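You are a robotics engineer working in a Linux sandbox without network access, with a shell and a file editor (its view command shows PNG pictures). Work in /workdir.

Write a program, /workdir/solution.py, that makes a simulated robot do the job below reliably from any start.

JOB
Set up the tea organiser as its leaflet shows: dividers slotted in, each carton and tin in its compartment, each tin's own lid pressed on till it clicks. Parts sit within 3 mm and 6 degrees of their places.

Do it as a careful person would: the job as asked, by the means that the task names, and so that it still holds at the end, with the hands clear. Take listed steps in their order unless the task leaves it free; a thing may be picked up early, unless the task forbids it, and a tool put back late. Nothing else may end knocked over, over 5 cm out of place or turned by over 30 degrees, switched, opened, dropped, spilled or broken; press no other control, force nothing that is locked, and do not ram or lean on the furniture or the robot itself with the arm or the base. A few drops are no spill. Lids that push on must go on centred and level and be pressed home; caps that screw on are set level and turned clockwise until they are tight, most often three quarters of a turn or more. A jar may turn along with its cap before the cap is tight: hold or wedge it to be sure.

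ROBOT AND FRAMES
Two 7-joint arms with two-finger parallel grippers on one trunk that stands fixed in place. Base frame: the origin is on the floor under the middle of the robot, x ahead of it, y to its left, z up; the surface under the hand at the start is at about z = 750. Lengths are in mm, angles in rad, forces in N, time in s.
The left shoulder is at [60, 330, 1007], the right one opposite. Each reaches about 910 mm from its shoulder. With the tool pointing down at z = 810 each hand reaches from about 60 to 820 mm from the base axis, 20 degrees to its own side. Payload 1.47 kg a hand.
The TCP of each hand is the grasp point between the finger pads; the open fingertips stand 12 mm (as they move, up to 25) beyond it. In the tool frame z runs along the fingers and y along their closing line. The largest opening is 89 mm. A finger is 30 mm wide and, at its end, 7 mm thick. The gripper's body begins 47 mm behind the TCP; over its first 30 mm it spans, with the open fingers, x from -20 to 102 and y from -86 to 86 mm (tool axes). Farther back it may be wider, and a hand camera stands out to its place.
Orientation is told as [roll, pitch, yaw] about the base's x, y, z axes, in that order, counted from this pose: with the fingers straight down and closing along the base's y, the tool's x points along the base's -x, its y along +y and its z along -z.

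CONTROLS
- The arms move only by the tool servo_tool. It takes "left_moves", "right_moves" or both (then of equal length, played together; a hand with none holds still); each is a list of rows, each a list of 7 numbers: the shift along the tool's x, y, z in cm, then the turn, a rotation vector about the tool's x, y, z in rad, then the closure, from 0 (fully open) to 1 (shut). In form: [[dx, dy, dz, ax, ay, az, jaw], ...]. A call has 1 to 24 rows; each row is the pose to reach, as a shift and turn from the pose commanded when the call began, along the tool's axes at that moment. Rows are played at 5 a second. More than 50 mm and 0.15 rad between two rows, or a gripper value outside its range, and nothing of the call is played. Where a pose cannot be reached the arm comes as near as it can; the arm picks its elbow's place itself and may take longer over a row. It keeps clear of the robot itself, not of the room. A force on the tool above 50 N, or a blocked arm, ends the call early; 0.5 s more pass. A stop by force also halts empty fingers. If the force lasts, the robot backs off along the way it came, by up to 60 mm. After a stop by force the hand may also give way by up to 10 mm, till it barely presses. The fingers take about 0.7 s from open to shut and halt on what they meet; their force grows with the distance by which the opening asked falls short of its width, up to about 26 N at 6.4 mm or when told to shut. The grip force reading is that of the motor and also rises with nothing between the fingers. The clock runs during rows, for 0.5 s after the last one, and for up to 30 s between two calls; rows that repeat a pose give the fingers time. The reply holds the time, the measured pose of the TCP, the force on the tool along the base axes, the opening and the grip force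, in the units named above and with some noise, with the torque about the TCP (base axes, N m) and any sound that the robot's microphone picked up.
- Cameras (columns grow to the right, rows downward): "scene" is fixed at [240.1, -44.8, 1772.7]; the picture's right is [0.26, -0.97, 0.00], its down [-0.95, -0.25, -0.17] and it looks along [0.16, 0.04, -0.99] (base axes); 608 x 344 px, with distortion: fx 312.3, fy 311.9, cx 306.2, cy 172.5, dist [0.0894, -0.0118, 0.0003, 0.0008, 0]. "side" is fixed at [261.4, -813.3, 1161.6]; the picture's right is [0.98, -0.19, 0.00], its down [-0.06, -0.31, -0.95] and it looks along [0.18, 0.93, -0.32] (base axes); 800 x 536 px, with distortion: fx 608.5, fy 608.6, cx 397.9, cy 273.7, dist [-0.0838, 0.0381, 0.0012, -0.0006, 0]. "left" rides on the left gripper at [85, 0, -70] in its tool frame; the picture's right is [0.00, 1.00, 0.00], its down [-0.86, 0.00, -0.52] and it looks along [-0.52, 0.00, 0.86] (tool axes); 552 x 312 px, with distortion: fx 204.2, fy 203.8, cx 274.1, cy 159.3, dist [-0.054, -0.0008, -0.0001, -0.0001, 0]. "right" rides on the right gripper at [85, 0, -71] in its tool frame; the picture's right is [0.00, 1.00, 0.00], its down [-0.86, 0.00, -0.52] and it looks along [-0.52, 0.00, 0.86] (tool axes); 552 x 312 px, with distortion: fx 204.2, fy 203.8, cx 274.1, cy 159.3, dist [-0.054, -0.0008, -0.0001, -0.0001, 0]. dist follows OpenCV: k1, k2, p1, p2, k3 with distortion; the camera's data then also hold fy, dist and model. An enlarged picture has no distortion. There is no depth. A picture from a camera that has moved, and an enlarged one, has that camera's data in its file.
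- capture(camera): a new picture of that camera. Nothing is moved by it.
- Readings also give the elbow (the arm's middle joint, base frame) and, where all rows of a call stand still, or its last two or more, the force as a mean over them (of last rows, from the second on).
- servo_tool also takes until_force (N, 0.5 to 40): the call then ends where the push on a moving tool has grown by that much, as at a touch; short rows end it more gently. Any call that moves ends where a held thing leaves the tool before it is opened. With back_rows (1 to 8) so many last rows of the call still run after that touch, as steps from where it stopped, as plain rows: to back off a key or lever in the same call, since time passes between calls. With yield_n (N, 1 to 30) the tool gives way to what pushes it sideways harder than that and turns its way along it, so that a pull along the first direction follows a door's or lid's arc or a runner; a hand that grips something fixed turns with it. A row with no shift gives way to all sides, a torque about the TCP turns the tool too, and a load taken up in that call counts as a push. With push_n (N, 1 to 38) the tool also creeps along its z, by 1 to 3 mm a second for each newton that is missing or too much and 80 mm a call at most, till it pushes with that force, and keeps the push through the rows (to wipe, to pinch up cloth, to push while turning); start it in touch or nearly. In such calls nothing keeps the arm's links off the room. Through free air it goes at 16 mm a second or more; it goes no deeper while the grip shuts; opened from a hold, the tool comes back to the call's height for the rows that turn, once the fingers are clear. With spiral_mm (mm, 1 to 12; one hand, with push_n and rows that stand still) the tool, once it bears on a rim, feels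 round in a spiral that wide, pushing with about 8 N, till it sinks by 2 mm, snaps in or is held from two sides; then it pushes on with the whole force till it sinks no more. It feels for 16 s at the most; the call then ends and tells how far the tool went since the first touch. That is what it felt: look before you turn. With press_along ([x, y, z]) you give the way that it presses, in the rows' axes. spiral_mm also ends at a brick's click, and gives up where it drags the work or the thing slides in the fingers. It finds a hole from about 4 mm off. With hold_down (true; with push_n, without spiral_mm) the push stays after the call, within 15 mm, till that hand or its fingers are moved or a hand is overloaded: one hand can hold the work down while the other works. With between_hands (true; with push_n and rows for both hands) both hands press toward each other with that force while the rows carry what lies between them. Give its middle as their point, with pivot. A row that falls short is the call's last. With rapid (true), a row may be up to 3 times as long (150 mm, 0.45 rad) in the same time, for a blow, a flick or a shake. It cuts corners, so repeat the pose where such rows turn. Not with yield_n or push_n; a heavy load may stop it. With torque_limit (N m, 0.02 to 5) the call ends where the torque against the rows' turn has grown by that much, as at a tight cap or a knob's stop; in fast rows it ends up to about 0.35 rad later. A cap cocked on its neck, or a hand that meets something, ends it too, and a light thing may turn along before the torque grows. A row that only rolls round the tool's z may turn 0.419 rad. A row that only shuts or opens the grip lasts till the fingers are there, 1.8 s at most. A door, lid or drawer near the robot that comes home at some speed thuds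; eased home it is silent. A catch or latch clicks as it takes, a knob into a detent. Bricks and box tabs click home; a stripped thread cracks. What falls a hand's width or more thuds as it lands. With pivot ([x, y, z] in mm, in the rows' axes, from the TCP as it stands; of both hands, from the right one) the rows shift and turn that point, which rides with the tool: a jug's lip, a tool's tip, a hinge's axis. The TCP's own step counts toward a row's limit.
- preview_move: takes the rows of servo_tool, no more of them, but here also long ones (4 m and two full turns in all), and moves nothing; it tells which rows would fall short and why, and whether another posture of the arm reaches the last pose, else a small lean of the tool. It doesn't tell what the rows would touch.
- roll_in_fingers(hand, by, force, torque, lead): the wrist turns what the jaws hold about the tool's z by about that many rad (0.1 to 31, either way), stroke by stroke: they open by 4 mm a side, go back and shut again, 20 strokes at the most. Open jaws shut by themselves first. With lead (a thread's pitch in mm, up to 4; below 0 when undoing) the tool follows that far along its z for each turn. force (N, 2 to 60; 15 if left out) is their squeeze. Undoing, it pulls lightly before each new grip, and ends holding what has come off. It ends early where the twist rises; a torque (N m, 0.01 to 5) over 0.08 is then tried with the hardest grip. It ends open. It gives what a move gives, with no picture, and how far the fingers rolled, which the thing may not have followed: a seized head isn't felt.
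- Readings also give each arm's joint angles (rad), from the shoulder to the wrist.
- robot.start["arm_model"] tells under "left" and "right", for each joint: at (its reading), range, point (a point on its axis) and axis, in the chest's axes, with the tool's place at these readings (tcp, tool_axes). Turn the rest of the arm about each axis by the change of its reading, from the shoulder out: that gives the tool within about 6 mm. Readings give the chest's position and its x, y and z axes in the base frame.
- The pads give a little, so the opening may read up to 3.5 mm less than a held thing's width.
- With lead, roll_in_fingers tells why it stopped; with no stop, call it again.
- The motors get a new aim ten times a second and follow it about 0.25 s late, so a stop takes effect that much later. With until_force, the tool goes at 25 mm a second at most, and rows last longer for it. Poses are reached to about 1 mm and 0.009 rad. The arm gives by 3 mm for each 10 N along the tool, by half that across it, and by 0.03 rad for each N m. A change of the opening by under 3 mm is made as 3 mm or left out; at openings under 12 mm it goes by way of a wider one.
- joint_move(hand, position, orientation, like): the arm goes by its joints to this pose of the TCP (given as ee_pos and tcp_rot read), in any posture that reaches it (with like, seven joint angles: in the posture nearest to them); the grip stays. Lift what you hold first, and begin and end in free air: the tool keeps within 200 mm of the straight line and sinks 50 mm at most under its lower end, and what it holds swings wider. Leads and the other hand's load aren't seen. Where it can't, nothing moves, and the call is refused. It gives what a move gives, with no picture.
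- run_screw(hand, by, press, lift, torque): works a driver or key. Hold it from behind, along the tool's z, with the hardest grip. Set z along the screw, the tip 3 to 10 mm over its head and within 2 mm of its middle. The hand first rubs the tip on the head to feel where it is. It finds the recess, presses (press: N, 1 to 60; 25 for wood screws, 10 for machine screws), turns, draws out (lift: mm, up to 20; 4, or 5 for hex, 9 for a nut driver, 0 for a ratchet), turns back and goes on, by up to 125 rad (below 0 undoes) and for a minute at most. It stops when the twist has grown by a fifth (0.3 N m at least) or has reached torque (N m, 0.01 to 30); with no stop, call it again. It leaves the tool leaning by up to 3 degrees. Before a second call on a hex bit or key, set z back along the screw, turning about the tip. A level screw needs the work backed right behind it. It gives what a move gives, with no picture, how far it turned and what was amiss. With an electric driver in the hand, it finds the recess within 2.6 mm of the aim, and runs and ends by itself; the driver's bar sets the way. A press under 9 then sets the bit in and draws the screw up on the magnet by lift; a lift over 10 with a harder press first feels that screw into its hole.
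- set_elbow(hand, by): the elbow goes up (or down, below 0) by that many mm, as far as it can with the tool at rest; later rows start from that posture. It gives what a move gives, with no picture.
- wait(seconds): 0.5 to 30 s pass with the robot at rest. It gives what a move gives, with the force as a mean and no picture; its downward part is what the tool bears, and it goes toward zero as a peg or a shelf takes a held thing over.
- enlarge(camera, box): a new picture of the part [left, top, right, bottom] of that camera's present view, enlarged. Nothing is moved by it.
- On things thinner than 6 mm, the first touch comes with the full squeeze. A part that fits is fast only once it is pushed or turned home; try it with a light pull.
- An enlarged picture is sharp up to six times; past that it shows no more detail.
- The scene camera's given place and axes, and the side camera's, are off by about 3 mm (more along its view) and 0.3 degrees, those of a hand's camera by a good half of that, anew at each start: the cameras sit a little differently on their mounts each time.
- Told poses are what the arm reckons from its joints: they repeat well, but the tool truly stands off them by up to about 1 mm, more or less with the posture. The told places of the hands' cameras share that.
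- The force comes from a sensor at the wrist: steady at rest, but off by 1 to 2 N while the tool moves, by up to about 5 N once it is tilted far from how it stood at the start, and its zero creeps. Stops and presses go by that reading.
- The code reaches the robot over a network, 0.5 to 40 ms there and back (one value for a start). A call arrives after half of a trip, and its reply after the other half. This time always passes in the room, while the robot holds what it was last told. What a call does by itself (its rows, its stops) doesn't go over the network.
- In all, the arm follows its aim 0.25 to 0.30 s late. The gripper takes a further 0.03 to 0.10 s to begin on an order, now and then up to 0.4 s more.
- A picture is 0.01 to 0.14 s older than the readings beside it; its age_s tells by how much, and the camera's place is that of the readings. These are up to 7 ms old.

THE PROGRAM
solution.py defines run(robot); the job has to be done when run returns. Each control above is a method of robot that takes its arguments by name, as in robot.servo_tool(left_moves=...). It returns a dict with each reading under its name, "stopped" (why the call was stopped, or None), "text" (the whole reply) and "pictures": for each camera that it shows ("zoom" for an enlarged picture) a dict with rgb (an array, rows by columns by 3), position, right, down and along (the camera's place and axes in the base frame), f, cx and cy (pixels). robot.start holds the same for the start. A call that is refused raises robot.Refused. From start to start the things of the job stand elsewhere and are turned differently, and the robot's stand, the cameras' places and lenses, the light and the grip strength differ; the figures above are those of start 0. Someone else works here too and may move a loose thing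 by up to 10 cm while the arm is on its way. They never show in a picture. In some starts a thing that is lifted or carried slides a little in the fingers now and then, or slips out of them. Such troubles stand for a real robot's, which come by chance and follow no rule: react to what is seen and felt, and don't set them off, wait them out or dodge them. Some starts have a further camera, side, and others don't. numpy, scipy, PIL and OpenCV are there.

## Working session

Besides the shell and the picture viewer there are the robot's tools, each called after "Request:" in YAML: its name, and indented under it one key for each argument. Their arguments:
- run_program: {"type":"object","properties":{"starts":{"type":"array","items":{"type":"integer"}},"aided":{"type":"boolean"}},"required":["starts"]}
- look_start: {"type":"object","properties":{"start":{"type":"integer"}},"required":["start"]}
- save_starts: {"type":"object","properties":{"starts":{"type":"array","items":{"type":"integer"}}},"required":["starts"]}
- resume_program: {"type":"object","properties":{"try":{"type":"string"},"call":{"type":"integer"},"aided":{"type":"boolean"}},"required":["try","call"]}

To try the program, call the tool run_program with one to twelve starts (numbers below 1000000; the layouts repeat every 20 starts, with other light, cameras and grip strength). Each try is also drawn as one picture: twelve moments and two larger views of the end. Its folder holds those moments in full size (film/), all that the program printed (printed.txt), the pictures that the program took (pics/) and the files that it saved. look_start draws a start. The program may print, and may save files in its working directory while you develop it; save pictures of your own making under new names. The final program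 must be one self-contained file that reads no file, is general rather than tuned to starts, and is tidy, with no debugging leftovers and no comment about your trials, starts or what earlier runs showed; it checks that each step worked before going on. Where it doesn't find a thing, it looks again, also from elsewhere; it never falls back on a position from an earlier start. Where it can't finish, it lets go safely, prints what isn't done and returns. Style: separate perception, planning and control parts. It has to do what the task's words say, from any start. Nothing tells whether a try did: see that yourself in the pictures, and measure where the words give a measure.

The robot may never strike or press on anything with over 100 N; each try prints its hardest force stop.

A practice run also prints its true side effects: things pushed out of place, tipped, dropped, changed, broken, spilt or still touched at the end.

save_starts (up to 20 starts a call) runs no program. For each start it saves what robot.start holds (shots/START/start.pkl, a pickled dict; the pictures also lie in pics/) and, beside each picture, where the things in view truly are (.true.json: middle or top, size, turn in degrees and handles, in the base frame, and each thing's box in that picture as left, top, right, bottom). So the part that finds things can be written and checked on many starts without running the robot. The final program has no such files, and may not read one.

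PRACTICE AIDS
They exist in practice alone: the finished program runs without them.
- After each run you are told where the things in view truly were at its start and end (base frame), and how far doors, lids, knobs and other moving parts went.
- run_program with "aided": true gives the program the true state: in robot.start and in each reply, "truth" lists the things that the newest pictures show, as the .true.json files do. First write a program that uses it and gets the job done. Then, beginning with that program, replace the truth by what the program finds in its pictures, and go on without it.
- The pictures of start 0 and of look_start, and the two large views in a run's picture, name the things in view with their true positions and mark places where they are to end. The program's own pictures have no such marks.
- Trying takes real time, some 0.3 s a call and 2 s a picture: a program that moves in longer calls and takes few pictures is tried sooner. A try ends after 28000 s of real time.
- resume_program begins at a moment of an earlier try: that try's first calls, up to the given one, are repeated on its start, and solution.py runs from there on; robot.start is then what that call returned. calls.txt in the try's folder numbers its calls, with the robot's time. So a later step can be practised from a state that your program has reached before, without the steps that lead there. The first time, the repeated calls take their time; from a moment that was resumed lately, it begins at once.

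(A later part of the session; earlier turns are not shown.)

Request:
run_program:
  starts: [3,8]
  aided: true

```text
start 3: the program ran to its end; ended at 974 s after 605 calls; force stops 0; side effects: none; picture: runs/035_start3/film.png
truly, at the start (base frame, mm): tea organiser middle [451.0, 6.0, 771.0], turned -89.0 degrees; long divider middle [333.0, 0.0, 772.0], turned -86.0 degrees; short divider middle [263.0, -5.0, 772.0], turned -86.0 degrees; short divider middle [298.0, -3.0, 772.0], turned -86.0 degrees; red tea tin middle [360.0, -234.0, 783.0], turned -143.0 degrees; green tea tin middle [262.0, -174.0, 783.0], turned -96.0 degrees; blue tea tin middle [456.0, -212.0, 783.0], turned 134.0 degrees; sugar carton middle [459.0, 225.0, 794.0], turned -96.0 degrees; stirrer carton middle [586.0, 187.0, 806.0], turned -79.0 degrees; sweetener carton middle [310.0, 191.0, 784.0], turned 6.0 degrees; red tin lid middle [546.0, -263.0, 755.0], turned 92.0 degrees; green tin lid middle [607.0, -115.0, 755.0], turned -42.0 degrees; blue tin lid middle [599.0, 101.0, 755.0], turned 156.0 degrees; medium paper cup middle [453.0, 315.0, 789.0], turned -70.0 degrees; large paper cup middle [293.0, 340.0, 796.0], turned -43.0 degrees; small paper cup middle [560.0, 290.0, 780.0], turned 98.0 degrees
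truly, at the end (base frame, mm): tea organiser middle [451.0, 8.0, 771.0], turned -90.0 degrees; long divider middle [452.0, 8.0, 774.0], turned -90.0 degrees; short divider middle [452.0, -24.0, 774.0], turned -180.0 degrees; short divider middle [451.0, 40.0, 774.0], turned 0.0 degrees; red tea tin middle [419.0, 71.0, 789.0], turned -90.0 degrees; green tea tin middle [419.0, 8.0, 789.0], turned -90.0 degrees; blue tea tin middle [419.0, -57.0, 789.0], turned -89.0 degrees; sugar carton middle [482.0, 73.0, 800.0], turned -89.0 degrees; stirrer carton middle [484.0, 9.0, 812.0], turned -90.0 degrees; sweetener carton middle [485.0, -58.0, 790.0], turned 1.0 degrees; red tin lid middle [419.0, 71.0, 819.0], turned 129.0 degrees; green tin lid middle [419.0, 8.0, 819.0], turned -20.0 degrees; blue tin lid middle [419.0, -57.0, 819.0], turned 133.0 degrees; medium paper cup middle [413.0, 410.0, 789.0], turned -43.0 degrees; small paper cup middle [288.0, 460.0, 780.0], turned -43.0 degrees; large paper cup middle [293.0, 340.0, 796.0], turned -43.0 degrees
GRADE n 12 worst 2.1 mm 1 deg
225 t0 sugar carton it is not where it was seen
calls 604 setbacks 1 real 565

start 8: the program ran to its end; ended at 941 s after 626 calls; force stops 0; side effects: none; picture: runs/035_start8/film.png
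truly, at the start (base frame, mm): tea organiser middle [448.0, 51.0, 771.0], turned -89.0 degrees; long divider middle [329.0, 63.0, 772.0], turned -87.0 degrees; short divider middle [259.0, 60.0, 772.0], turned -87.0 degrees; short divider middle [294.0, 61.0, 772.0], turned -87.0 degrees; red tea tin middle [666.0, -169.0, 783.0], turned -76.0 degrees; green tea tin middle [325.0, -89.0, 783.0], turned -174.0 degrees; blue tea tin middle [455.0, -115.0, 783.0], turned -17.0 degrees; sugar carton middle [439.0, 215.0, 794.0], turned -91.0 degrees; stirrer carton middle [330.0, 232.0, 806.0], turned -144.0 degrees; sweetener carton middle [241.0, 268.0, 784.0], turned -3.0 degrees; red tin lid middle [576.0, 214.0, 755.0], turned -13.0 degrees; green tin lid middle [573.0, -123.0, 755.0], turned 61.0 degrees; blue tin lid middle [594.0, 10.0, 755.0], turned 171.0 degrees; large paper cup middle [293.0, 645.0, 783.0], turned 46.0 degrees; small paper cup middle [288.0, 510.0, 780.0], turned -43.0 degrees; coaster board middle [433.0, 675.0, 756.0], turned -90.0 degrees
truly, at the end (base frame, mm): tea organiser middle [449.0, 50.0, 771.0], turned -89.0 degrees; long divider middle [449.0, 50.0, 774.0], turned -89.0 degrees; short divider middle [449.0, 17.0, 774.0], turned 1.0 degrees; short divider middle [449.0, 83.0, 774.0], turned 1.0 degrees; red tea tin middle [416.0, 115.0, 789.0], turned -87.0 degrees; green tea tin middle [416.0, 51.0, 789.0], turned -87.0 degrees; blue tea tin middle [417.0, -16.0, 789.0], turned -89.0 degrees; sugar carton middle [480.0, 117.0, 800.0], turned -89.0 degrees; stirrer carton middle [483.0, 50.0, 812.0], turned -179.0 degrees; sweetener carton middle [483.0, -14.0, 790.0], turned 2.0 degrees; red tin lid middle [416.0,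 115.0, 819.0], turned -36.0 degrees; green tin lid middle [416.0, 51.0, 819.0], turned 85.0 degrees; blue tin lid middle [417.0, -16.0, 819.0], turned 157.0 degrees; large paper cup middle [293.0, 390.0, 796.0], turned -43.0 degrees; medium paper cup middle [413.0, 460.0, 789.0], turned -43.0 degrees; small paper cup middle [288.0, 510.0, 780.0], turned -43.0 degrees
truly, parts that move: pizza box right front ear turns from 90 (shut) to 0 (open) degrees: -0 at the start, -0 to -0 on the way, -0 at the end
GRADE n 12 worst 1.6 mm 2 deg

calls 625 setbacks 0 real 550
```

```bash
cd /workdir && cat src/d_planning.py
```

```text
from c_perception import *
# ======================================================================================
# Planning
# ======================================================================================

TRANSIT = TABLE + 133.0       # a height above everything on the table
HIGH = TRANSIT + 66.0         # the height of an empty hand's TCP when it travels by the joints
GRIP_DEPTH = {'divider': 18.0, 'carton': 24.0, 'tin': 16.5, 'lid': 8.6}
APPROACH_GAP, RELEASE_GAP = 5.0, 2.3      # between each finger and the part
MAX_TILT = 0.88               # of the tool, where it works near the table
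MEETING = np.array([450.0, 0.0, 1030.0])  # where one hand passes a part to the other


class Arm:
    """What an arm can reach with its elbow up and its tool pointing about down."""
    SPIN_LIMIT = 2.75
    HAND = hand_points(62.0)

    def __init__(self, side):
        self.side, self.shoulder = side, np.array([60.0, 330.0 * side, 1007.0])
        self.columns = self.shoulder[:2] * [(1, 1), (1, -1)]      # on which the two arms stand
        self.rest = np.array([340.0, 470.0 * side, 1060.0])

    def bearing(self, point):
        return np.arctan2(*(point - self.shoulder)[1::-1])

    def spin(self, pose):
        """The angle of the last joint."""
        return wrap(self.side * (pose.yaw - self.bearing(pose.p)) - np.pi)

    def pose_at(self, point, spin):
        point = np.array(point, float)
        spin = np.clip(spin, -self.SPIN_LIMIT, self.SPIN_LIMIT)
        return tool_pose(*point, self.bearing(point) + self.side * (spin + np.pi))

    def nearest_pose(self, point, yaw):
        return self.pose_at(point, self.spin(tool_pose(*point, yaw)))

    def lookout(self, point, spin):
        """A pose from which the camera looks down at the point on a slant, as far as the arm reaches."""
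        offset = (self.pose_at(point, spin) @ (50, 0, 0) - self.shoulder)[:2]
        offset = unit(offset) * np.clip(np.linalg.norm(offset), 260, 640)
        return self.pose_at((*(self.shoulder[:2] + offset), HIGH + 20), spin)

    def wrist(self, pose):
        """The wrist's place, counted from the shoulder."""
        return pose @ (0, 0, -247.0) - 76.0 * turn(UP * self.bearing(pose.p))[:, 0] - self.shoulder

    def stretch(self, pose):
        return np.linalg.norm(self.wrist(pose))

    def reaches(self, pose, height):
        """Whether the tool can come down to the pose from the height."""
        return (abs(self.spin(pose)) < self.SPIN_LIMIT
                and all(140 < self.stretch(end) < 628 for end in (pose, pose.at_height(height)))
                and np.linalg.norm((pose @ self.HAND)[:, None, :2] - self.columns, axis=2).min() > 105)

    def posture(self, pose):
        """Joint angles for about that pose.  The elbow stands a little outward: with the upper arm
        upright the shoulder is singular, and passing there would wind its first joint to the end."""
        upper, fore, outward = 298.0, 351.0, 0.4
        stretch = np.clip(self.stretch(pose), fore - upper + 1, upper + fore - 1)
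        forward = (np.arccos(unit(self.wrist(pose))[2]) - 0.17
                   - np.arccos((upper ** 2 + stretch ** 2 - fore ** 2) / (2 * upper * stretch)))
        heading, swing = -self.side * self.bearing(pose.p), np.arctan2(outward, forward)
        shoulder = heading - swing, np.hypot(outward, forward), swing
        if shoulder[0] < -2.6:
            shoulder = heading, forward, 0.0
        return [float(angle) for angle in (*shoulder, 1.9, -0.3, 1.2, self.spin(pose))]

    def route(self, start, goal, least_height):
        """Poses from over the start to over the goal, each at least at its least_height(pose).
        The wrist turns the way that it can."""
        ends = [np.r_[pose.p, self.spin(pose), tool_pose(*pose.p, pose.yaw).twist_to(pose)]
                for pose in (start, goal)]
        change = ends[1] - ends[0]
        count = int(max(np.linalg.norm(change[:2]) / 13, np.linalg.norm(change[3:]) / 0.075)) + 2
        poses = [self.pose_at(state[:3], state[3]).nudged(state[4:]) for state in np.linspace(*ends, count)]
        poses[0], poses[-1] = start, goal
        heights = np.array([least_height(pose) for pose in poses])
        heights[[0, -1]] = np.maximum(heights[[0, -1]], (start.p[2], goal.p[2]))
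        apart = abs(np.arange(count)[:, None] - np.arange(count))
        heights = (heights - 24.0 * np.maximum(apart - 1, 0)).max(axis=1)
        return [pose.at_height(height) for pose, height in zip(poses, heights)]


def carrying_height(scene, bulk):
    """A function that tells how high the tool must be in a pose for its bulk to pass over everything."""
    tall = scene.clutter[scene.clutter[:, 2] > TABLE + 35] * (1, 1, 0) + UP * (TRANSIT - 20)
    parts, clutter = Relief(scene.obstacles(), 15.0), Relief(tall, 25.0)

    def least_height(pose):
        points = pose @ bulk
        under = np.maximum(parts.at(points), clutter.at(points)).clip(min=TABLE + RIM)
        return pose.p[2] + (under + 20 - points[:, 2]).max()

    return least_height


def clearance(tool, opening, obstacles):
    """The least distance between the hand and the obstacles as it comes along its axis to the pose."""
    low, high = hand_boxes(opening).transpose(1, 0, 2)
    low[:, 2] = -np.inf
    local = tool.inverse() @ obstacles
    near = local[((local > low.min(axis=0) - 15) & (local < high.max(axis=0) + 15)).all(axis=1)][:, None]
    gaps = np.maximum(low - near, near - high)
    distances = np.linalg.norm(np.maximum(gaps, 0), axis=2) + np.minimum(gaps.max(axis=2), 0)
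    return distances.min(initial=15.0)


def ground_clearance(tool, opening):
    corners = np.array([list(product(*box.T)) for box in hand_boxes(opening)])
    return (tool @ corners)[..., 2].min() - TABLE


@dataclass
class Plan:
    arm: Arm
    grip: Pose                # the tool in the part's frame
    width: float              # of the part between the fingers
    gap: float                # between each finger and the part, as the hand comes at it
    seat: Pose = None         # where the part is to go, in its home's frame

    @property
    def opening(self):
        return self.width + 2 * self.gap


def gap_for(room):
    """The gap that lets the fingers pass midway between the part and what stands next to it."""
    return np.clip((RELEASE_GAP + room) / 2, RELEASE_GAP, APPROACH_GAP)


def failures_near(tool, failed):
    """How many of the tool poses that have failed are like this one."""
    return sum(abs(tool.twist_to(pose) * [1, 1, 1, 40, 40, 40]).max() < 12 for pose in failed)


# ---- Moving an upright part to its place -------------------------------------------------

def grip_on(part, yaw, lean):
    """The tool's pose in the part's frame.  A divider is held with one end under the camera.
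    Leaning fingers take a lid near their lower corners, which alone reach down its low wall."""
    length, width, height = part.shape.size
    along = {'divider': length / 2 - 87.5, 'lid': 8.0 * np.sign(lean)}.get(part.kind, 0.0)
    depth = GRIP_DEPTH[part.kind] - 15.7 * abs(np.sin(lean)) * (part.kind == 'lid')
    tips = tool_pose(0, 0, height - depth, yaw).nudged([along, 0, 0, 0, lean, 0])
    return tips.backed(fingertip(width))


def plan_move(scene, part, arms, failed):
    """The arm and grip that take the part to its place with the most room; None if there is none."""
    width = part.shape.size[1]
    count = round(2 * np.pi / (part.shape.symmetry or np.pi / 24))
    yaws = np.arange(count) * 2 * np.pi / count
    turns = [0] if part.kind == 'tin' or part.closed else range(count)
    around_pick, around_place = scene.obstacles(part), scene.obstacles(part, part.home)
    best_merit, best, best_room = -np.inf, None, 0.0
    for lean in (0.0, 0.12, -0.12, 0.22, -0.22, 0.32, -0.32):
        grips = [grip_on(part, yaw, lean) for yaw in yaws]
        height = TRANSIT + grips[0].p[2]
        picks = [part.pose @ grip for grip in grips]
        drops = [part.home.pose @ part.place @ grip for grip in grips]
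        pick_room = [clearance(pose, width + 2 * RELEASE_GAP, around_pick) for pose in picks]
        drop_room = [clearance(pose, width + 2 * RELEASE_GAP, around_place) for pose in drops]
        for arm in arms:
            drop_spins = {j: arm.spin(pose) for j, pose in enumerate(drops) if arm.reaches(pose, height)}
            for i in (i for i, pose in enumerate(picks) if pick_room[i] > 0 and arm.reaches(pose, height)):
                effort = 8 * abs(lean) + 0.003 * arm.stretch(picks[i]) + 3 * failures_near(picks[i], failed)
                for k in (k for k in turns if (i + k) % count in drop_spins):
                    j = (i + k) % count
                    room = min(pick_room[i], drop_room[j])
                    merit = (min(room, 4.0) + 0.2 * min(pick_room[i], 12.0) + 0.3 * min(drop_room[j], 6.0)
                             - effort - 0.1 * abs(drop_spins[j] - arm.spin(picks[i])))
                    if merit > best_merit:
                        seat = part.place @ Pose.level(0, 0, 0, yaws[k])
                        best_merit, best_room = merit, room
                        best = Plan(arm, grips[i], width, gap_for(pick_room[i]), seat)
        if best_room > 0.5:
            break
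    return best


# ---- Standing up a part that has fallen --------------------------------------------------

def any_grips(shape, direction, spread):
    """All grips that come within the spread (rad) of the direction, in the part's frame.
    Each is told as its firmness, the tool's pose and the width between the fingers."""
    skin = shape.skin(2.0)[0] - shape.middle
    closings = np.eye(3) if shape.symmetry else [UP, *circle(1, 0, 24)[:12]]
    for closing, angle in product(closings, np.arange(24) * np.pi / 12):
        approach = turn(closing * angle) @ (UP if closing[2] < 0.5 else np.eye(3)[1])
        across, width = np.cross(closing, approach), 2 * (skin @ closing).max()
        if width > 80 or approach @ direction < np.cos(spread):
            continue
        face = skin[skin @ closing > width / 2 - 0.15] @ np.column_stack([across, approach])
        for offset, depth, side in product((0, -20, 20, -40, 40), (31, 22, 15, 8.5, 5.5, 2.7), (1, -1)):
            under = face[abs(face[:, 0] - offset) < 11]
            if len(under) > 3 and depth > min(np.ptp(under[:, 1]), 5):
                tip = under[:, 1].min() + depth
                lever = np.linalg.norm(under[under[:, 1] < tip].mean(axis=0))
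                tips = Pose(shape.middle + offset * across + tip * approach,
                            np.column_stack([side * across, side * closing, approach]))
                yield np.log(min(depth, 15)) * 2 - lever / 20, tips.backed(fingertip(width)), width


def stands_up(grip, width):
    """Whether a hand with that grip can stand the part upright on the table."""
    return -grip.R[2, 2] > np.cos(MAX_TILT) and ground_clearance(grip.shifted(UP * TABLE), width) > 0.5


def plan_rescue(scene, part, arms, failed):
    """A grip on a part however it lies, best one that can stand it up; None if there is none."""
    options = []
    for firmness, grip, width in any_grips(part.shape, -part.pose.R[2], MAX_TILT):
        tool = part.pose @ grip
        lays_down = part.kind == 'carton' and grip.R[2, 2] < 0.75
        gain = (9 - 2 * grip.tilt) * stands_up(grip, width) + 6 * lays_down - 3 * (width > 60)
        options.append((firmness + gain - 3 * tool.tilt - 3 * failures_near(tool, failed), grip, width))
    obstacles, own = scene.obstacles(part), part.pose @ part.shape.points
    best_merit, best = -np.inf, None
    for merit, grip, width in sorted(options, key=lambda option: -option[0]):
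        if merit + 4.0 < best_merit:
            break
        tool, opening = part.pose @ grip, width + 2 * RELEASE_GAP
        able = [arm for arm in arms if arm.reaches(tool, HIGH)]
        if able and ground_clearance(tool, width) > 0.5 and clearance(tool, opening + 6, own) > 0.5:
            room = clearance(tool, opening, obstacles)
            if room > -0.5 and merit + min(room, 4.0) > best_merit:
                arm = min(able, key=lambda arm: abs(arm.stretch(tool) - 420) + 40 * abs(arm.spin(tool)))
                best_merit, best = merit + min(room, 4.0), Plan(arm, grip, width, gap_for(room))
    return best


def plan_handover(shape, giver, taker):
    """How the taker (an arm) gets a grip from above on what the giver's plan holds: the taker's plan,
    and the poses in which the part could be offered.  The tools lean toward each other."""
    bulk = giver.grip @ np.vstack([hand_points(giver.width), hand_points(giver.width + 2 * APPROACH_GAP)])
    options = []
    for firmness, grip, width in any_grips(shape, -UP, 0.1):
        if stands_up(grip, width):
            plan = Plan(taker, grip, width, 2 * APPROACH_GAP)
            cameras_together = grip.R[:, 0] @ giver.grip.R[:, 0]
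            room = min(clearance(grip, plan.opening, bulk), 8.0)
            options.append((firmness + room + 0.3 * cameras_together, plan))
    plan = max(options, key=lambda option: option[0])[1]
    giving, taking = giver.grip.R[:, 2], plan.grip.R[:, 2]
    in_part = axes_from(taking - giving, taking + giving + 0.01 * giver.grip.R[:, 0])
    opposed = giving @ taking < -0.8
    poses = []
    for roll in np.arange(-5.9, 6) * np.pi / 6 if opposed else (0.0, -0.4, 0.4):
        axes = turn([0, roll, 0]) @ axes_from(np.array([0, giver.arm.side, 0]), -UP) @ in_part.T
        poses.append(Pose(MEETING - axes @ shape.middle, axes))
    if opposed:
        poses.sort(key=lambda pose: -(pose @ giver.grip).R[2, 0] - (pose @ plan.grip).R[2, 0])
    return plan, poses


def stance(shape, plan):
    """How the plan's grip can put a part on the table: upright if it can, else lying as low as it can."""
    if stands_up(plan.grip, plan.width):
        return Pose(UP * TABLE)
    _, closing, approach = plan.grip.R.T
    sides = circle(1, 0, 4 if shape.symmetry else 24)
    ups = [up for up in (-UP, *sides) if -approach @ up > np.cos(MAX_TILT)]
    up = min(ups or [-approach], key=lambda up: np.ptp(shape.points @ up) + approach @ up)
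    axes = axes_from(UP, np.eye(3)[1]) @ axes_from(up, closing).T
    return Pose(UP * (TABLE - (shape.points @ up).min()) - (axes @ shape.middle) * (1, 1, 0), axes)


def plan_set_down(scene, part, plan, start):
    """The tool's pose that puts the held part on a free spot of the table near the start, or None.
    A carton that has to lie is laid so that a slanted grip can get at its top."""
    rest, obstacles = stance(part.shape, plan), scene.obstacles()
    grips = [rest @ plan.grip]
    if part.kind == 'carton' and abs(rest.R[2, 2]) < 0.5:
        slanted = [rest @ grip_on(part, k * np.pi / 2, np.pi / 4) for k in range(4)]
        grips.append(min(slanted, key=lambda tool: tool.R[2, 2]))
    spots = grid(*(np.arange(low, high, 12.0) for low, high in WORK_AREA.T), [0.0]).reshape(-1, 3)
    spots = spots[abs(np.linalg.norm((spots - plan.arm.shoulder)[:, :2], axis=1) - 440) < 170]
    outline = rest @ part.shape.skin(12.0)[0]
    options = []
    for margin in (30.0, 15.0):
        relief = Relief(obstacles, margin)
        for turned in (Pose.level(0, 0, 0, k * np.pi / 6) for k in range(12)):
            prints = spots[:, None] + turned @ outline
            free = (relief.at(prints) <= TABLE).all(axis=1)
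            free[free] = (scene.table.distance(prints[free]) < -margin).all(axis=1)
            effort = 40 * abs(wrap((turned @ grips[0]).yaw - start.yaw)) - 8 * margin
            options += [(effort + np.linalg.norm((spot - start.p)[:2]), turned.shifted(spot))
                        for spot in spots[free]]
    for _, place in sorted(options, key=lambda option: option[0]):
        tools = [place @ grip for grip in grips]
        if all(plan.arm.reaches(tool, HIGH) for tool in tools) and all(
                clearance(tool, plan.width + 2 * APPROACH_GAP, obstacles) > 10 for tool in tools):
            return tools[0]
    return None
```

```bash
cd /workdir; cat tools/tr.sh tools/rs.sh; grep -v "^[0-9]* t[0-9]*    [sj] \|misfit\|wait\|sight " runs/035_start3/trace.txt | cut -c1-190 | sed -n '45,175p'
```

```text
#!/bin/bash
# tr.sh run from to [width]
awk -v a=$2 -v b=$3 '$1>=a && $1<=b' runs/$1/trace.txt | sed -e 's/np\.[a-z0-9]*//g; s/  */ /g; s/\[ /[/g; s/ q \[[^]]*\]//' | cut -c1-${4:-170}
#!/bin/bash
# rs.sh run [from]: recovery story
awk -v a=${2:-0} '$1>=a' /workdir/runs/$1/trace.txt | grep -E "REFIND|FAILED|hand_over|crack" | sed -e 's/np\.[a-z0-9]*//g; s/  */ /g; s/ t0 / /; s/MOVE FAILED//; s/(.*|/(/; s/ True in None [0-9]*s//' | grep -v "slipped out" | cut -c1-${3:-125}
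98 t0 look_around right -> 
98 t0 inspect -> None
98 t0 plan_move left short divider(296.9 -2.2 754.0|93.6 t0.0) -> plan L w5 gap 4.5 grip(22.0 0.0 43.1|-0.0 t180.0) dir[ 0.  0. -1.]
100 t177 reach_for left short divider(296.9 -2.2 754.0|93.6 t0.0) -> left
101 t0 watch left left short divider(297.8 -3.0 754.0|93.4 t0.0) -> 
104 t0 watch left left short divider(297.3 -2.9 754.0|93.3 t0.0) -> 
113 t195 lift_free left -> True
113 t195 take left left short dividerNone -> None
117 t0 locate_held -> fit(449.6 39.1 812.3|-179.3 t0.2) s1.00 n46
117 t0    LOAD left short divider change [ 0.3  0.4  0.   0.  -0.   0.2] err [-0.4 -1.   0.3] tilt 0 0.2
121 t0 locate_held -> fit(449.4 39.8 794.9|-179.1 t0.2) s1.00 n47
121 t0    LOAD left short divider change [-0.   0.1  0.  -0.  -0.   0. ] err [-0.6 -0.3 -0.1] tilt 0 0.2
121 t0 bring_over left -> None
133 t219 put left -> -0.10
134 t220 move_to_seat left left short divider(450.3 38.5 756.0|-179.5 t0.0) -> None
136 t0 bring_home left short divider(450.3 38.5 756.0|-179.5 t0.0) -> None
136 t0 plan_move right short divider(261.9 -4.4 754.0|93.6 t0.0) -> plan R w5 gap 4.5 grip(-22.0 0.0 43.1|180.0 t180.0) dir[ 0.  0. -1.]
138 t228 reach_for right short divider(261.9 -4.4 754.0|93.6 t0.0) -> right
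139 t0 watch right right short divider(261.8 -4.1 754.0|93.3 t0.0) -> 
142 t0 watch right right short divider(262.4 -3.7 754.0|93.2 t0.0) -> 
151 t246 lift_free right -> True
151 t246 take right right short dividerNone -> None
155 t0 locate_held -> fit(450.0 -26.5 811.9|0.7 t0.1) s1.00 n49
155 t0    LOAD right short divider change [-0.4  0.1 -0.   0.   0.   0.2] err [-1.   0.5 -0.1] tilt 0 0.1
160 t0 locate_held -> fit(451.5 -25.2 794.9|0.8 t0.0) s1.00 n49
160 t0    LOAD right short divider change [-0.  -0.1 -0.   0.  -0.  -0. ] err [-0.5 -0.2 -0.1] tilt 0 0.0
160 t0 bring_over right -> None
168 t269 put right -> -0.00
169 t270 move_to_seat right right short divider(451.0 -25.2 756.0|0.4 t0.0) -> None
171 t0 bring_home right short divider(451.0 -25.2 756.0|0.4 t0.0) -> None
178 t0 look_around right -> 
178 t0 inspect -> None
178 t0 plan_move sweetener carton(310.0 191.8 750.0|3.7 t0.0) -> plan L w52 gap 5.0 grip(0.0 0.0 66.8|-0.0 t180.0) dir[ 0.  0. -1.]
180 t291 reach_for sweetener carton(310.0 191.8 750.0|3.7 t0.0) -> left
181 t0 watch left sweetener carton(311.3 191.6 750.0|5.5 t0.0) -> 
184 t0 watch left sweetener carton(311.6 191.6 750.0|5.5 t0.0) -> 
187 t302 take left sweetener cartonNone -> None
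190 t0 locate_held -> fit(483.4 -55.6 810.7|0.3 t0.3) s1.00 n62
190 t0    LOAD sweetener carton change [-0.2  0.7 -1.1 -0.  -0.  -0. ] err [ 0.2  0.5 -0.3] tilt 0 0.3
194 t0 locate_held -> fit(484.5 -57.1 801.6|0.3 t0.3) s1.00 n62
194 t0    LOAD sweetener carton change [-0.   0.   0.1  0.  -0.   0. ] err [ 0.3  0.  -0.4] tilt 0 0.3
194 t0 bring_over left -> None
197 t317 put left -> -0.64
200 t321 move_to_seat left sweetener carton(483.9 -57.2 756.0|0.2 t0.0) -> None
202 t0 bring_home sweetener carton(482.0 -55.5 756.0|0.2 t0.0) -> None
202 t0 plan_move sweetener carton(482.0 -55.5 756.0|0.2 t0.0) -> plan R w52 gap 5.0 grip(0.0 0.0 66.8|-0.0 t180.0) dir[ 0.  0. -1.]
204 t327 reach_for sweetener carton(482.0 -55.5 756.0|0.2 t0.0) -> right
205 t0 watch right sweetener carton(481.7 -53.9 756.0|0.3 t0.0) -> 
208 t0 watch right sweetener carton(482.1 -54.4 756.0|0.2 t0.0) -> 
211 t338 take right sweetener cartonNone -> None
216 t343 put right -> 0.30
217 t344 move_to_seat right sweetener carton(483.4 -56.2 756.0|0.1 t0.0) -> None
219 t0 bring_home sweetener carton(483.7 -56.1 756.0|0.1 t0.0) -> None
219 t0 plan_move sugar carton(458.6 224.8 750.0|-6.4 t0.0) -> plan L w52 gap 5.0 grip(0.0 0.0 86.8|-90.0 t180.0) dir[ 0.  0. -1.]
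221 t354 reach_for sugar carton(458.6 224.8 750.0|-6.4 t0.0) -> left
222 t0 watch left sugar carton(458.9 224.2 750.0|-6.8 t0.0) -> 
225 t0 watch left sugar carton(458.9 224.2 750.0|-6.8 t0.0) SETBACK it is not where it was seen
225 t0 move_to_seat left sugar carton(458.9 224.2 750.0|-6.8 t0.0) SETBACK it is not where it was seen
225 t0 bring_home sugar carton(458.9 224.2 750.0|-6.8 t0.0) SETBACK it is not where it was seen
225 t0 MOVE FAILED sugar carton it is not where it was seen
233 t0 look_around left -> 
233 t0 REFIND sugar carton(366.5 214.4 750.0|-96.1 t0.0) True in None 9s err [-0.5  0.4  0. ] true [367.0, 214.0, 794.0] -96.0 0
233 t0 look_for sugar carton(366.5 214.4 750.0|-96.1 t0.0) -> None
233 t0 plan_move sugar carton(366.5 214.4 750.0|-96.1 t0.0) -> plan L w52 gap 5.0 grip(0.0 0.0 86.8|-90.0 t180.0) dir[ 0.  0. -1.]
234 t383 reach_for sugar carton(366.5 214.4 750.0|-96.1 t0.0) -> left
235 t0 watch left sugar carton(366.9 213.9 750.0|-96.0 t0.0) -> 
238 t0 watch left sugar carton(366.4 213.9 750.0|-96.1 t0.0) -> 
242 t394 take left sugar cartonNone -> None
244 t0 locate_held -> fit(483.3 72.5 812.4|-90.1 t0.6) s1.00 n72
244 t0    LOAD sugar carton change [-0.1  0.3 -0.1  0.6  0.  -0.1] err [-1.1 -0.6  0.4] tilt 0 0.6
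247 t0 locate_held -> fit(483.1 72.4 801.6|-90.1 t0.6) s1.00 n72
247 t0    LOAD sugar carton change [-0. -0. -0.  0. -0. -0.] err [-0.3 -0.7 -0.4] tilt 0 0.6
247 t0 bring_over left -> None
252 t408 put left -> -0.12
255 t412 move_to_seat left sugar carton(483.0 72.2 756.0|-89.9 t0.0) -> None
257 t0 bring_home sugar carton(482.9 70.5 756.0|-90.0 t0.0) -> None
257 t0 plan_move stirrer carton(586.7 186.0 750.0|11.7 t0.0) -> plan L w52 gap 5.0 grip(0.0 0.0 110.8|90.0 t180.0) dir[ 0.  0. -1.]
258 t416 reach_for stirrer carton(586.7 186.0 750.0|11.7 t0.0) -> left
259 t0 watch left stirrer carton(585.9 187.3 750.0|11.3 t0.0) -> 
262 t0 watch left stirrer carton(586.0 187.2 750.0|11.3 t0.0) -> 
266 t426 take left stirrer cartonNone -> None
269 t0 locate_held -> fit(481.9 7.3 862.5|0.3 t0.1) s1.00 n85
269 t0    LOAD stirrer carton change [-1.3  0.1 -1.4 -0.   0.   0.1] err [-0.1  1.2 -0.5] tilt 0 0.1
273 t0 locate_held -> fit(483.3 7.5 801.8|0.5 t0.1) s0.93 n85
273 t0    LOAD stirrer carton change [-0.   0.1  0.1 -0.   0.   0.2] err [-0.7  0.4 -1.2] tilt 0 0.1
273 t0 bring_over left -> None
276 t442 put left -> -0.82
279 t446 move_to_seat left stirrer carton(483.3 7.3 756.0|0.1 t0.0) -> None
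281 t0 bring_home stirrer carton(485.4 7.4 756.0|0.3 t0.0) -> None
281 t0 plan_move stirrer carton(485.4 7.4 756.0|0.3 t0.0) -> plan L w52 gap 5.0 grip(0.0 0.0 110.8|-90.0 t180.0) dir[ 0.  0. -1.]
282 t451 reach_for stirrer carton(485.4 7.4 756.0|0.3 t0.0) -> left
283 t0 watch left stirrer carton(486.3 6.5 756.0|0.5 t0.0) -> 
286 t0 watch left stirrer carton(486.5 6.1 756.0|0.4 t0.0) -> 
290 t461 take left stirrer cartonNone -> None
295 t466 put left -> 0.90
296 t467 move_to_seat left stirrer carton(483.4 7.7 756.0|0.1 t0.0) -> None
298 t0 bring_home stirrer carton(483.3 7.9 756.0|0.1 t0.0) -> None
305 t0 look_around left -> 
305 t0 inspect -> None
305 t0 plan_move sugar carton(483.1 70.5 756.0|-89.7 t0.0) -> plan L w52 gap 5.0 grip(0.0 0.0 86.8|-0.0 t180.0) dir[ 0.  0. -1.]
306 t485 reach_for sugar carton(483.1 70.5 756.0|-89.7 t0.0) -> left
307 t0 watch left sugar carton(483.3 70.1 756.0|-89.9 t0.0) -> 
310 t0 watch left sugar carton(483.5 69.7 756.0|-90.0 t0.0) -> 
312 t494 take left sugar cartonNone -> None
317 t499 put left -> 0.30
318 t500 move_to_seat left sugar carton(483.1 72.3 756.0|-89.8 t0.0) -> None
320 t0 bring_home sugar carton(482.1 71.8 756.0|-89.7 t0.0) -> None
327 t0 look_around left -> 
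327 t0 inspect -> None
327 t0 plan_move green tin(260.9 -174.4 750.0|0.3 t0.0) -> plan R w52 gap 5.0 grip(0.0 0.0 72.3|-120.0 t180.0) dir[ 0.  0. -1.]
329 t520 reach_for green tin(260.9 -174.4 750.0|0.3 t0.0) -> right
330 t0 watch right green tin(261.3 -174.2 750.0|0.3 t0.0) -> 
330 t0 read_label -> -0.52 False
332 t0 watch right green tin(261.4 -174.0 750.0|-30.1 t0.0) -> 
332 t0 read_label -> -1.52 False
334 t0 watch right green tin(261.6 -173.7 750.0|-87.2 t0.0) -> 
334 t0 read_label -> 4.62 True
334 t0 read_tin right green tin(261.6 -173.7 750.0|-95.2 t0.0) -> None
334 t0 bring_home green tin(261.6 -173.7 750.0|-95.2 t0.0) -> None
334 t0 plan_move green tin(261.6 -173.7 750.0|-95.2 t0.0) -> plan R w52 gap 5.0 grip(0.0 0.0 72.3|60.0 t180.0) dir[ 0.  0. -1.]
335 t531 reach_for green tin(261.6 -173.7 750.0|-95.2 t0.0) -> right
336 t0 watch right green tin(262.0 -173.6 750.0|-95.3 t0.0) -> 
339 t0 watch right green tin(261.9 -173.8 750.0|-95.5 t0.0) -> 
341 t540 take right green tinNone -> None
344 t0 locate_held -> fit(417.8 8.1 888.5|-89.8 t0.2) s0.94 n213
344 t0    LOAD green tin change [-0.6 -0.7  0.3  0.  -0.  -0. ] err [-1.3  1.1  0.5] tilt 0 0.2
347 t0 locate_held -> fit(417.5 8.0 801.9|-89.9 t0.2) s0.93 n213
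347 t0    LOAD green tin change [-0.  -0.   0.1  0.  -0.  -0. ] err [-0.6  1.   0.9] tilt 0 0.2
347 t0 bring_over right -> None
352 t558 put right -> 0.78
355 t561 move_to_seat right green tin(418.2 8.4 756.0|-89.9 t0.0) -> None
```

```bash
cd /workdir && for r in 035_start3 035_start8; do grep -E "put |press_lid|bring_home|SETBACK|take " runs/$r/trace.txt | cut -c1-130 | tail -34; echo; done
```

```text
366 t579 take left green tinNone -> None
371 t584 put left -> 0.60
374 t0 bring_home green tin(419.0 7.7 756.0|-89.9 t0.0) -> None
377 t0 bring_home red tin(359.4 -234.2 750.0|-143.2 t0.0) -> None
385 t608 take right red tinNone -> None
395 t626 put right -> 0.36
400 t0 bring_home red tin(416.7 72.1 756.0|-89.9 t0.0) -> None
402 t0 bring_home blue tin(456.1 -211.3 750.0|134.2 t0.0) -> None
410 t652 take right blue tinNone -> None
419 t668 put right -> 0.78
424 t0 bring_home blue tin(420.8 -56.9 756.0|-90.0 t0.0) -> None
432 t685 take right blue tinNone -> None
440 t0 put right SETBACK the organiser is not where it was seen
449 t715 put right -> 0.87
452 t0 bring_home blue tin(418.7 -56.5 756.0|-90.0 t0.0) -> None
467 t746 take right green lidNone -> None
477 t764 put right -> 1.58
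483 t773 press_lid right green lid(419.1 8.5 815.0|21.9 t0.0) -> None
488 t0 bring_home green lid(423.2 9.4 815.0|21.8 t0.0) -> None
497 t793 take left green lidNone -> None
504 t800 put left -> 0.60
507 t0 bring_home green lid(418.1 7.8 815.0|22.6 t0.0) -> None
516 t822 take right red lidNone -> None
526 t842 put right -> 1.10
532 t851 press_lid right red lid(417.2 72.0 815.0|37.1 t0.0) -> None
537 t0 bring_home red lid(418.1 71.5 815.0|37.0 t0.0) -> None
546 t877 take left blue lidNone -> None
558 t896 put left -> 1.14
564 t905 press_lid left blue lid(419.5 -57.5 815.0|-23.2 t0.0) -> None
569 t0 bring_home blue lid(421.6 -56.9 815.0|-23.3 t0.0) -> None
578 t927 take right blue lidNone -> None
586 t0 put right SETBACK the organiser is not where it was seen
593 t956 put right -> -1.28
596 t0 bring_home blue lid(419.0 -56.3 815.0|-22.5 t0.0) -> None

381 t563 put right -> 0.85
386 t0 bring_home red tin(415.7 112.7 756.0|-89.5 t0.0) -> None
392 t0 bring_home blue tin(455.6 -115.2 750.0|-15.7 t0.0) -> None
399 t590 take right blue tinNone -> None
408 t606 put right -> 0.70
413 t0 bring_home blue tin(420.4 -14.8 756.0|-89.7 t0.0) -> None
421 t623 take right blue tinNone -> None
429 t0 put right SETBACK the organiser is not where it was seen
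438 t653 put right -> 0.37
441 t0 bring_home blue tin(417.4 -16.4 756.0|-89.6 t0.0) -> None
457 t687 take left green tinNone -> None
462 t692 put left -> 0.30
465 t0 bring_home green tin(417.2 50.5 756.0|-88.9 t0.0) -> None
480 t724 take right green lidNone -> None
492 t744 put right -> 1.89
498 t753 press_lid right green lid(418.2 50.4 815.0|22.5 t0.0) -> None
503 t0 bring_home green lid(420.8 50.0 815.0|22.3 t0.0) -> None
513 t775 take left green lidNone -> None
518 t780 put left -> 0.30
521 t0 bring_home green lid(416.7 50.3 815.0|23.4 t0.0) -> None
528 t797 take left red lidNone -> None
540 t815 put left -> 1.47
546 t824 press_lid left red lid(415.9 113.4 815.0|-22.8 t0.0) -> None
551 t0 bring_home red lid(420.2 113.2 815.0|-22.8 t0.0) -> None
560 t844 take right red lidNone -> None
565 t850 put right -> -0.10
568 t0 bring_home red lid(416.8 114.9 815.0|-21.9 t0.0) -> None
576 t870 take left blue lidNone -> None
584 t886 put left -> 1.35
590 t895 press_lid left blue lid(417.0 -16.1 815.0|-15.7 t0.0) -> None
595 t0 bring_home blue lid(420.0 -16.2 815.0|-15.8 t0.0) -> None
605 t916 take right blue lidNone -> None
614 t924 put right -> 0.10
617 t0 bring_home blue lid(418.5 -16.0 815.0|-14.3 t0.0) -> None
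```

```bash
cd /workdir && cat tools/x_drop.py; sed -n 1,256p src/c_perception.py
```

```text
# practice harness: opens the fingers during the first carry of a part
DROP_KINDS={'divider':0,'carton':0,'tin':1,'lid':1};DROPPED=set()
_carry=Hand.carry
def _cr(s,goal,scene):
    rng=CTX.setdefault('rng',np.random.default_rng(int(abs(s.robot.start['left_ee_pos'][0])*1000+abs(s.robot.start['pictures']['scene']['position'][0])*77)))
    part=s.part
    if part.name not in DROPPED:
        DROPPED.add(part.name)
        if rng.random()<DROP_KINDS[part.kind]:
            at=int(rng.integers(5,20))
            def drop(k):
                key=s.name+'_moves';rows=k[key];i=min(at,len(rows)-3)
                c=float(np.clip(1-(s.width+14)/89,0,1))
                k[key]=rows[:i]+[r[:6]+[c] for r in rows[i:i+3]]
                CTX['drop']=None;tr('DROP',part.name,'row',i);return True
            CTX['drop']=drop
    return _carry(s,goal,scene)
Hand.carry=_cr
from b_models import *
# ======================================================================================
# Perception
# ======================================================================================

WORK_AREA = np.array([(170.0, -440.0), (820.0, 420.0)])
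STANDING = np.array([30, 30, 1.0, 0.002, 0.002, 0.5])     # how far a fit may stray from its guess
HELD = np.array([3, 3, 3, 0.02, 0.02, 0.02])
HELD_FAST = np.array([3, 3, 1, 1e-4, 1e-4, 0.02])
HELD_EDGE_ON = np.array([3, 1, 0.01, 1e-4, 1e-4, 0.02])
ANY_WAY = np.array([8, 8, 8, 0.2, 0.2, 0.2])
FLAT = np.array([8, 8, 1, 1e-4, 1e-4, 0.2])
FAR = 2000.0
GREYS = ('white', 'black', 'metal')
TABLE_TINT = np.array([0.09, -0.26])                      # log of red/green and blue/green


def ramp(value, low, high):
    return np.clip((value - low) / (high - low), 0, 1)


def colour_match(colour, tone):
    """From 0 to 1, how well tones (redness, blueness, lightness against the table's) fit a colour."""
    red, blue, light = np.moveaxis(tone, -1, 0)
    neutral = ramp(abs(red + 0.04), 0.13, 0.09) * ramp(abs(blue - 0.15), 0.23, 0.17)
    dark, lit = ramp(light - 2.2 * blue, -0.95, -1.15), ramp(light, -0.9, -0.7)
    warmth = red + 0.5 * blue                              # the same for a wood in light and in shade
    rules = {
        'red': lambda: ramp(red, 0.3, 0.42) * ramp(blue, -0.3, -0.2),
        'green': lambda: ramp(red, -0.15, -0.25) * ramp(blue, -0.02, -0.12),
        'blue': lambda: ramp(blue, 0.34, 0.42) * ramp(red, -0.1, -0.17),
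        'yellow': lambda: ramp(blue, -0.35, -0.5) * ramp(abs(red - 0.12), 0.22, 0.14),
        'white': lambda: neutral * (1 - dark) * ramp(blue, 0.06, 0.11),
        'black': lambda: neutral * dark,
        'metal': lambda: neutral * ramp(blue, 0.06, 0.11),
        'walnut': lambda: ramp(abs(warmth - 0.2), 0.115, 0.085) * ramp(abs(blue + 0.12), 0.38, 0.3),
        'pine': lambda: ramp(abs(warmth - 0.072), 0.055, 0.032) * ramp(abs(blue + 0.14), 0.28, 0.2),
        'table': lambda: ramp(np.hypot(red, blue * 0.7), 0.11, 0.07) * ramp(blue, 0.095, 0.06) * lit,
        'mat': lambda: ramp(np.hypot(red + 0.3, blue - 0.1), 0.14, 0.09) * lit,
    }
    return rules[colour]()


class View:
    """One picture with its camera.  Blockers are bodies in front of the scene, such as the hand."""

    def __init__(self, picture, told=None, correction=np.zeros(6), blockers=(), table_tone=None):
        axes = np.column_stack([picture['right'], picture['down'], picture['along']])
        self.told = told or Pose(picture['position'], Rotation.from_matrix(axes).as_matrix())
        self.camera = self.told.nudged(correction)
        self.focal = np.array([picture['f'], picture.get('fy', picture['f'])])
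        self.centre = np.array([picture['cx'], picture['cy']])
        self.radial = np.asarray(picture.get('dist', (0.0, 0.0)))[:2]
        self.rgb = np.asarray(picture['rgb'], np.float32)
        self.size = np.array(self.rgb.shape[1::-1])
        self.blockers = list(blockers)
        self.table_tone = table_tone
        self._cache = {}

    def project(self, points, camera=None):
        camera = camera or self.camera
        local = (points - camera.p) @ camera.R
        flat = local[..., :2] / np.maximum(local[..., 2:], 1e-3)
        r2 = np.minimum((flat ** 2).sum(axis=-1, keepdims=True), 4.0)
        return self.centre + self.focal * flat * (1 + self.radial[0] * r2 + self.radial[1] * r2 ** 2)

    def pixels_per_mm(self, point):
        return self.focal[0] / max(30.0, (point - self.camera.p) @ self.camera.R[:, 2])

    def contains(self, pixels, margin=2):
        return ((pixels >= margin) & (pixels <= self.size - 1 - margin)).all(axis=-1)

    def sees(self, points, solids=()):
        seen = self.contains(self.project(points), 4)
        for solid in (*self.blockers, *solids):
            seen[seen] = solid.entry(self.camera.p, points[seen]) > 1
        return seen

    @staticmethod
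    def sample(image, pixels):
        table = pixels.reshape(len(pixels), -1, 2).astype(np.float32)
        values = cv2.remap(image, table, None, cv2.INTER_LINEAR, borderMode=cv2.BORDER_REPLICATE)
        return values.reshape(pixels.shape[:-1] + image.shape[2:])

    def cached(self, key, make):
        if key not in self._cache:
            self._cache[key] = make()
        return self._cache[key]

    def raw_tone(self):
        red, green, blue = np.log(cv2.GaussianBlur(self.rgb, (0, 0), 0.8) + 2).transpose(2, 0, 1)
        return np.dstack([red - green, blue - green, np.maximum(np.maximum(red, blue), green)])

    def measure_table_tone(self):
        """The commonest table-like tone of the work area, which takes out the camera's cast."""
        spots = grid(np.arange(280, 680, 6.0), np.arange(-230, 280, 6.0), [TABLE]).reshape(-1, 3)
        tones = self.sample(self.raw_tone(), self.project(spots[self.sees(spots)]))
        tones = tones[tones[:, 2] > np.percentile(tones[:, 2], 45)]
        tint = TABLE_TINT
        for radius in (0.16, 0.1, 0.06, 0.05):
            gaps = np.linalg.norm(tones[:, :2] - tint, axis=1)
            near = tones[gaps <= max(radius, gaps.min())]
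            tint = np.median(near[:, :2], axis=0)
        return np.array([*tint, np.median(near[:, 2]) - max(tint[0], 0)], np.float32)

    def mask(self, colour):
        tone = self.cached('tone', lambda: self.cached('raw', self.raw_tone) - self.table_tone)
        return self.cached(colour, lambda: colour_match(colour, tone).astype(np.float32))

    def surface(self, part):
        """Which pixels look like the part."""
        mask = self.mask(part.colour)
        return np.maximum(mask, self.mask('metal')) if part.kind == 'tin' else mask

    def depth(self, solids):
        """For each pixel, the depth of the nearest of the solids, or FAR."""
        coarse = grid(np.arange(0, self.size[1] + 3, 3.0), np.arange(0, self.size[0] + 3, 3.0))
        bent = flat = (coarse[..., ::-1] - self.centre) / self.focal
        for _ in range(5):
            r2 = (flat ** 2).sum(axis=-1, keepdims=True)
            flat = bent / (1 + self.radial[0] * r2 + self.radial[1] * r2 ** 2)
        ends = self.camera @ (FAR * np.dstack([flat, np.ones(flat.shape[:2])]))
        depth = (FAR * first_hit(solids, self.camera.p, ends)).astype(np.float32)
        return depth.repeat(3, axis=0).repeat(3, axis=1)[1:self.size[1] + 1, 1:self.size[0] + 1]

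    def silhouette(self, solids):
        return (self.depth(solids) < FAR).astype(np.float32)

    def clear(self, pixels):
        """Whether the pixels show the scene, being in the picture and not behind a blocker."""
        blocked = self.cached('blocked', lambda: self.silhouette(self.blockers))
        return self.contains(pixels) & (self.sample(blocked, pixels) < 0.5)

    def edge_field(self, blur):
        """The direction of edges as a doubled angle, about equally strong for all clear edges."""
        def make():
            smooth = np.log(cv2.GaussianBlur(self.rgb, (0, 0), max(0.7, 0.6 * blur)) + 20)
            dy, dx = np.gradient(smooth, axis=(0, 1))
            xx, yy, xy = (dx * dx).sum(axis=2), (dy * dy).sum(axis=2), (dx * dy).sum(axis=2)
            floor = (0.07 / max(1.0, 0.6 * blur)) ** 2
            return cv2.GaussianBlur(np.dstack([xx - yy, 2 * xy]) / (xx + yy + floor)[..., None],
                                    (0, 0), 0.6 * blur)
        return self.cached(('edges', blur), make)


def frame_around(view, pixels):
    """The box of the view's picture to enlarge so that it shows the pixels."""
    low, high = np.maximum(pixels.min(axis=0), 0), np.minimum(pixels.max(axis=0), view.size)
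    size = view.size * np.clip(((high - low) / view.size).max(), 1 / 6, 1.0)
    corner = np.clip((low + high - size) / 2, 0, view.size - size)
    return [int(v) for v in (*corner, *(corner + size))]


# ---- Fitting a shape's edges to pictures ---------------------------------------------

@dataclass
class Fit:
    pose: Pose
    support: float            # the share of the edges in sight that the pictures bear out
    count: int                # how many edge samples were in sight


def visible_edges(view, shape, pose, solids):
    """The shape's edge samples in sight (own frame), their pixels and their normals in the picture."""
    eye = pose.inverse() @ view.camera.p
    edges = shape.outline(eye)
    own = [solid.placed(pose, -0.25) for solid in shape.solids]
    rays = edges[:, :3] - eye
    end_on = abs((rays * edges[:, 3:]).sum(axis=1)) > 0.98 * np.linalg.norm(rays, axis=1)
    edges = edges[view.sees(pose @ edges[:, :3], [*own, *solids]) & ~end_on]
    pixels = view.project(pose @ edges[:, :3])
    run = view.project(pose @ (edges[:, :3] + 0.5 * edges[:, 3:])) - pixels
    run /= np.linalg.norm(run, axis=1, keepdims=True) + 1e-9
    return edges[:, :3], pixels, np.c_[-run[:, 1], run[:, 0]]


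def nearest_edges(view, pixels, normals, reach):
    """The offset along each normal to the likeliest edge within reach, and that edge's strength."""
    steps = np.arange(-np.ceil(reach) - 2, np.ceil(reach) + 2.1, 0.5)
    runs = np.c_[normals[:, 1], -normals[:, 0]]
    taps = (pixels[:, None, None] + normals[:, None, None] * steps[:, None, None]
            + runs[:, None, None] * np.arange(-2, 2.1)[:, None])
    profile = view.sample(view.rgb, taps).mean(axis=2)
    slope = 2 * ndimage.gaussian_filter1d(profile, 1.3, axis=1, order=1, mode='nearest')
    slope = np.linalg.norm(slope, axis=2)
    strength = slope / (profile.mean(axis=2) + 30)
    peaks = (slope == ndimage.maximum_filter1d(slope, 3, axis=1)) & (abs(steps) <= reach + 0.25)
    merit = np.sqrt(strength) * peaks * np.exp(-0.5 * (steps / reach) ** 2)
    rows, best = np.arange(len(pixels)), np.clip(merit.argmax(axis=1), 1, len(steps) - 2)
    before, at, after = (slope[rows, best + k] for k in (-1, 0, 1))
    fraction = np.clip(0.5 * (before - after) / np.minimum(before - 2 * at + after, -1e-6), -1, 1)
    return steps[best] + 0.5 * fraction, (strength * peaks)[rows, best]


def edge_equations(view, shape, pose, solids, reach_mm):
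    """Weighted linear equations for twists of the part and of the camera, and which edges agree."""
    points, pixels, normals = visible_edges(view, shape, pose, solids)
    if len(points) == 0:
        return np.zeros((0, 12)), np.zeros(0), np.zeros(0, bool)
    scale = view.pixels_per_mm(pose @ shape.middle)
    reach = max(1.5, reach_mm * scale)
    offsets, strength = nearest_edges(view, pixels, normals, reach)
    columns = []
    for k, twist in enumerate(np.tile(np.diag([0.01] * 3 + [1e-4] * 3), (2, 1))):
        moved = (view.project(pose.nudged(twist) @ points) if k < 6
                 else view.project(pose @ points, view.camera.nudged(twist)))
        columns.append(((moved - pixels) * normals).sum(axis=1) / twist.max())
    weights = np.sqrt(ramp(strength, 0.015, 0.08) / (1 + (offsets / (0.35 * reach)) ** 2))
    agreeing = (strength > 0.025) & (abs(offsets) < max(1.0, 0.5 * scale))
    return np.column_stack(columns) * weights[:, None], offsets * weights, agreeing


def refine(shape, guess, views, solids=(), freedom=STANDING, reaches=(2.5, 1.5, 1.0, 0.6, 0.6)):
    """Moves the guess until the shape's edges lie on the pictures' edges."""
    pose = guess
    prior = np.kron(np.eye(2), turn(-UP * guess.yaw) @ guess.R) / freedom[:, None]
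    for reach in reaches:
        found = [edge_equations(view, shape, pose, solids, reach) for view in views]
        slopes, offsets, agreeing = (np.concatenate(column) for column in zip(*found))
        system = np.vstack([slopes[:, :6], prior])
        wanted = np.r_[offsets, -prior @ guess.twist_to(pose)]
        pose = pose.nudged(np.linalg.lstsq(system, wanted, rcond=None)[0])
    return Fit(pose, agreeing.mean() if len(agreeing) else 0.0, len(agreeing))


def best_of(shape, poses, shifts, views, solids, step):
    """Of the poses, each tried at every shift, the one whose edges best meet those in the pictures."""
    best_score, best = -np.inf, poses[0]
    for pose in poses:
        scores, count = np.zeros(len(shifts)), 20
        for view in views:
            points, _, normals = visible_edges(view, shape, pose, solids)
            if len(points) == 0:
                continue
            blur = 2.0 ** np.round(np.log2(np.clip(0.7 * step * view.pixels_per_mm(pose.p), 1, 8)))
            doubled = np.c_[normals[:, 0] ** 2 - normals[:, 1] ** 2, 2 * normals.prod(axis=1)]
            pixels = view.project(pose @ points + shifts[:, None])
            scores += (view.sample(view.edge_field(blur), pixels) * doubled).sum(axis=(1, 2))
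            count += len(points)
        if scores.max() / count > best_score:
            best_score, best = scores.max() / count, pose.shifted(shifts[scores.argmax()])
    return best


def locate(shape, guess, views, solids=(), reach=8.0, swing=0.05, freedom=STANDING):
    """Finds a part that stands within reach (mm) and swing (rad) of the guess."""
    step = max(1.5, reach / 6)
    span = np.arange(-np.ceil(reach / step), np.ceil(reach / step) + 0.5) * step
    turns = int(np.ceil(swing * shape.size[0] / 2 / step)) if shape.symmetry else 0
    poses = [Pose(guess.p, turn(UP * angle) @ guess.R)
             for angle in np.linspace(-swing, swing, 2 * turns + 1) * bool(turns)]
    start = best_of(shape, poses, grid(span, span, [0.0]).reshape(-1, 3), views, solids, step)
    fits = [refine(shape, pose, views, solids, freedom) for pose in (guess, start)]
    return max(fits, key=lambda fit: fit.support)
```

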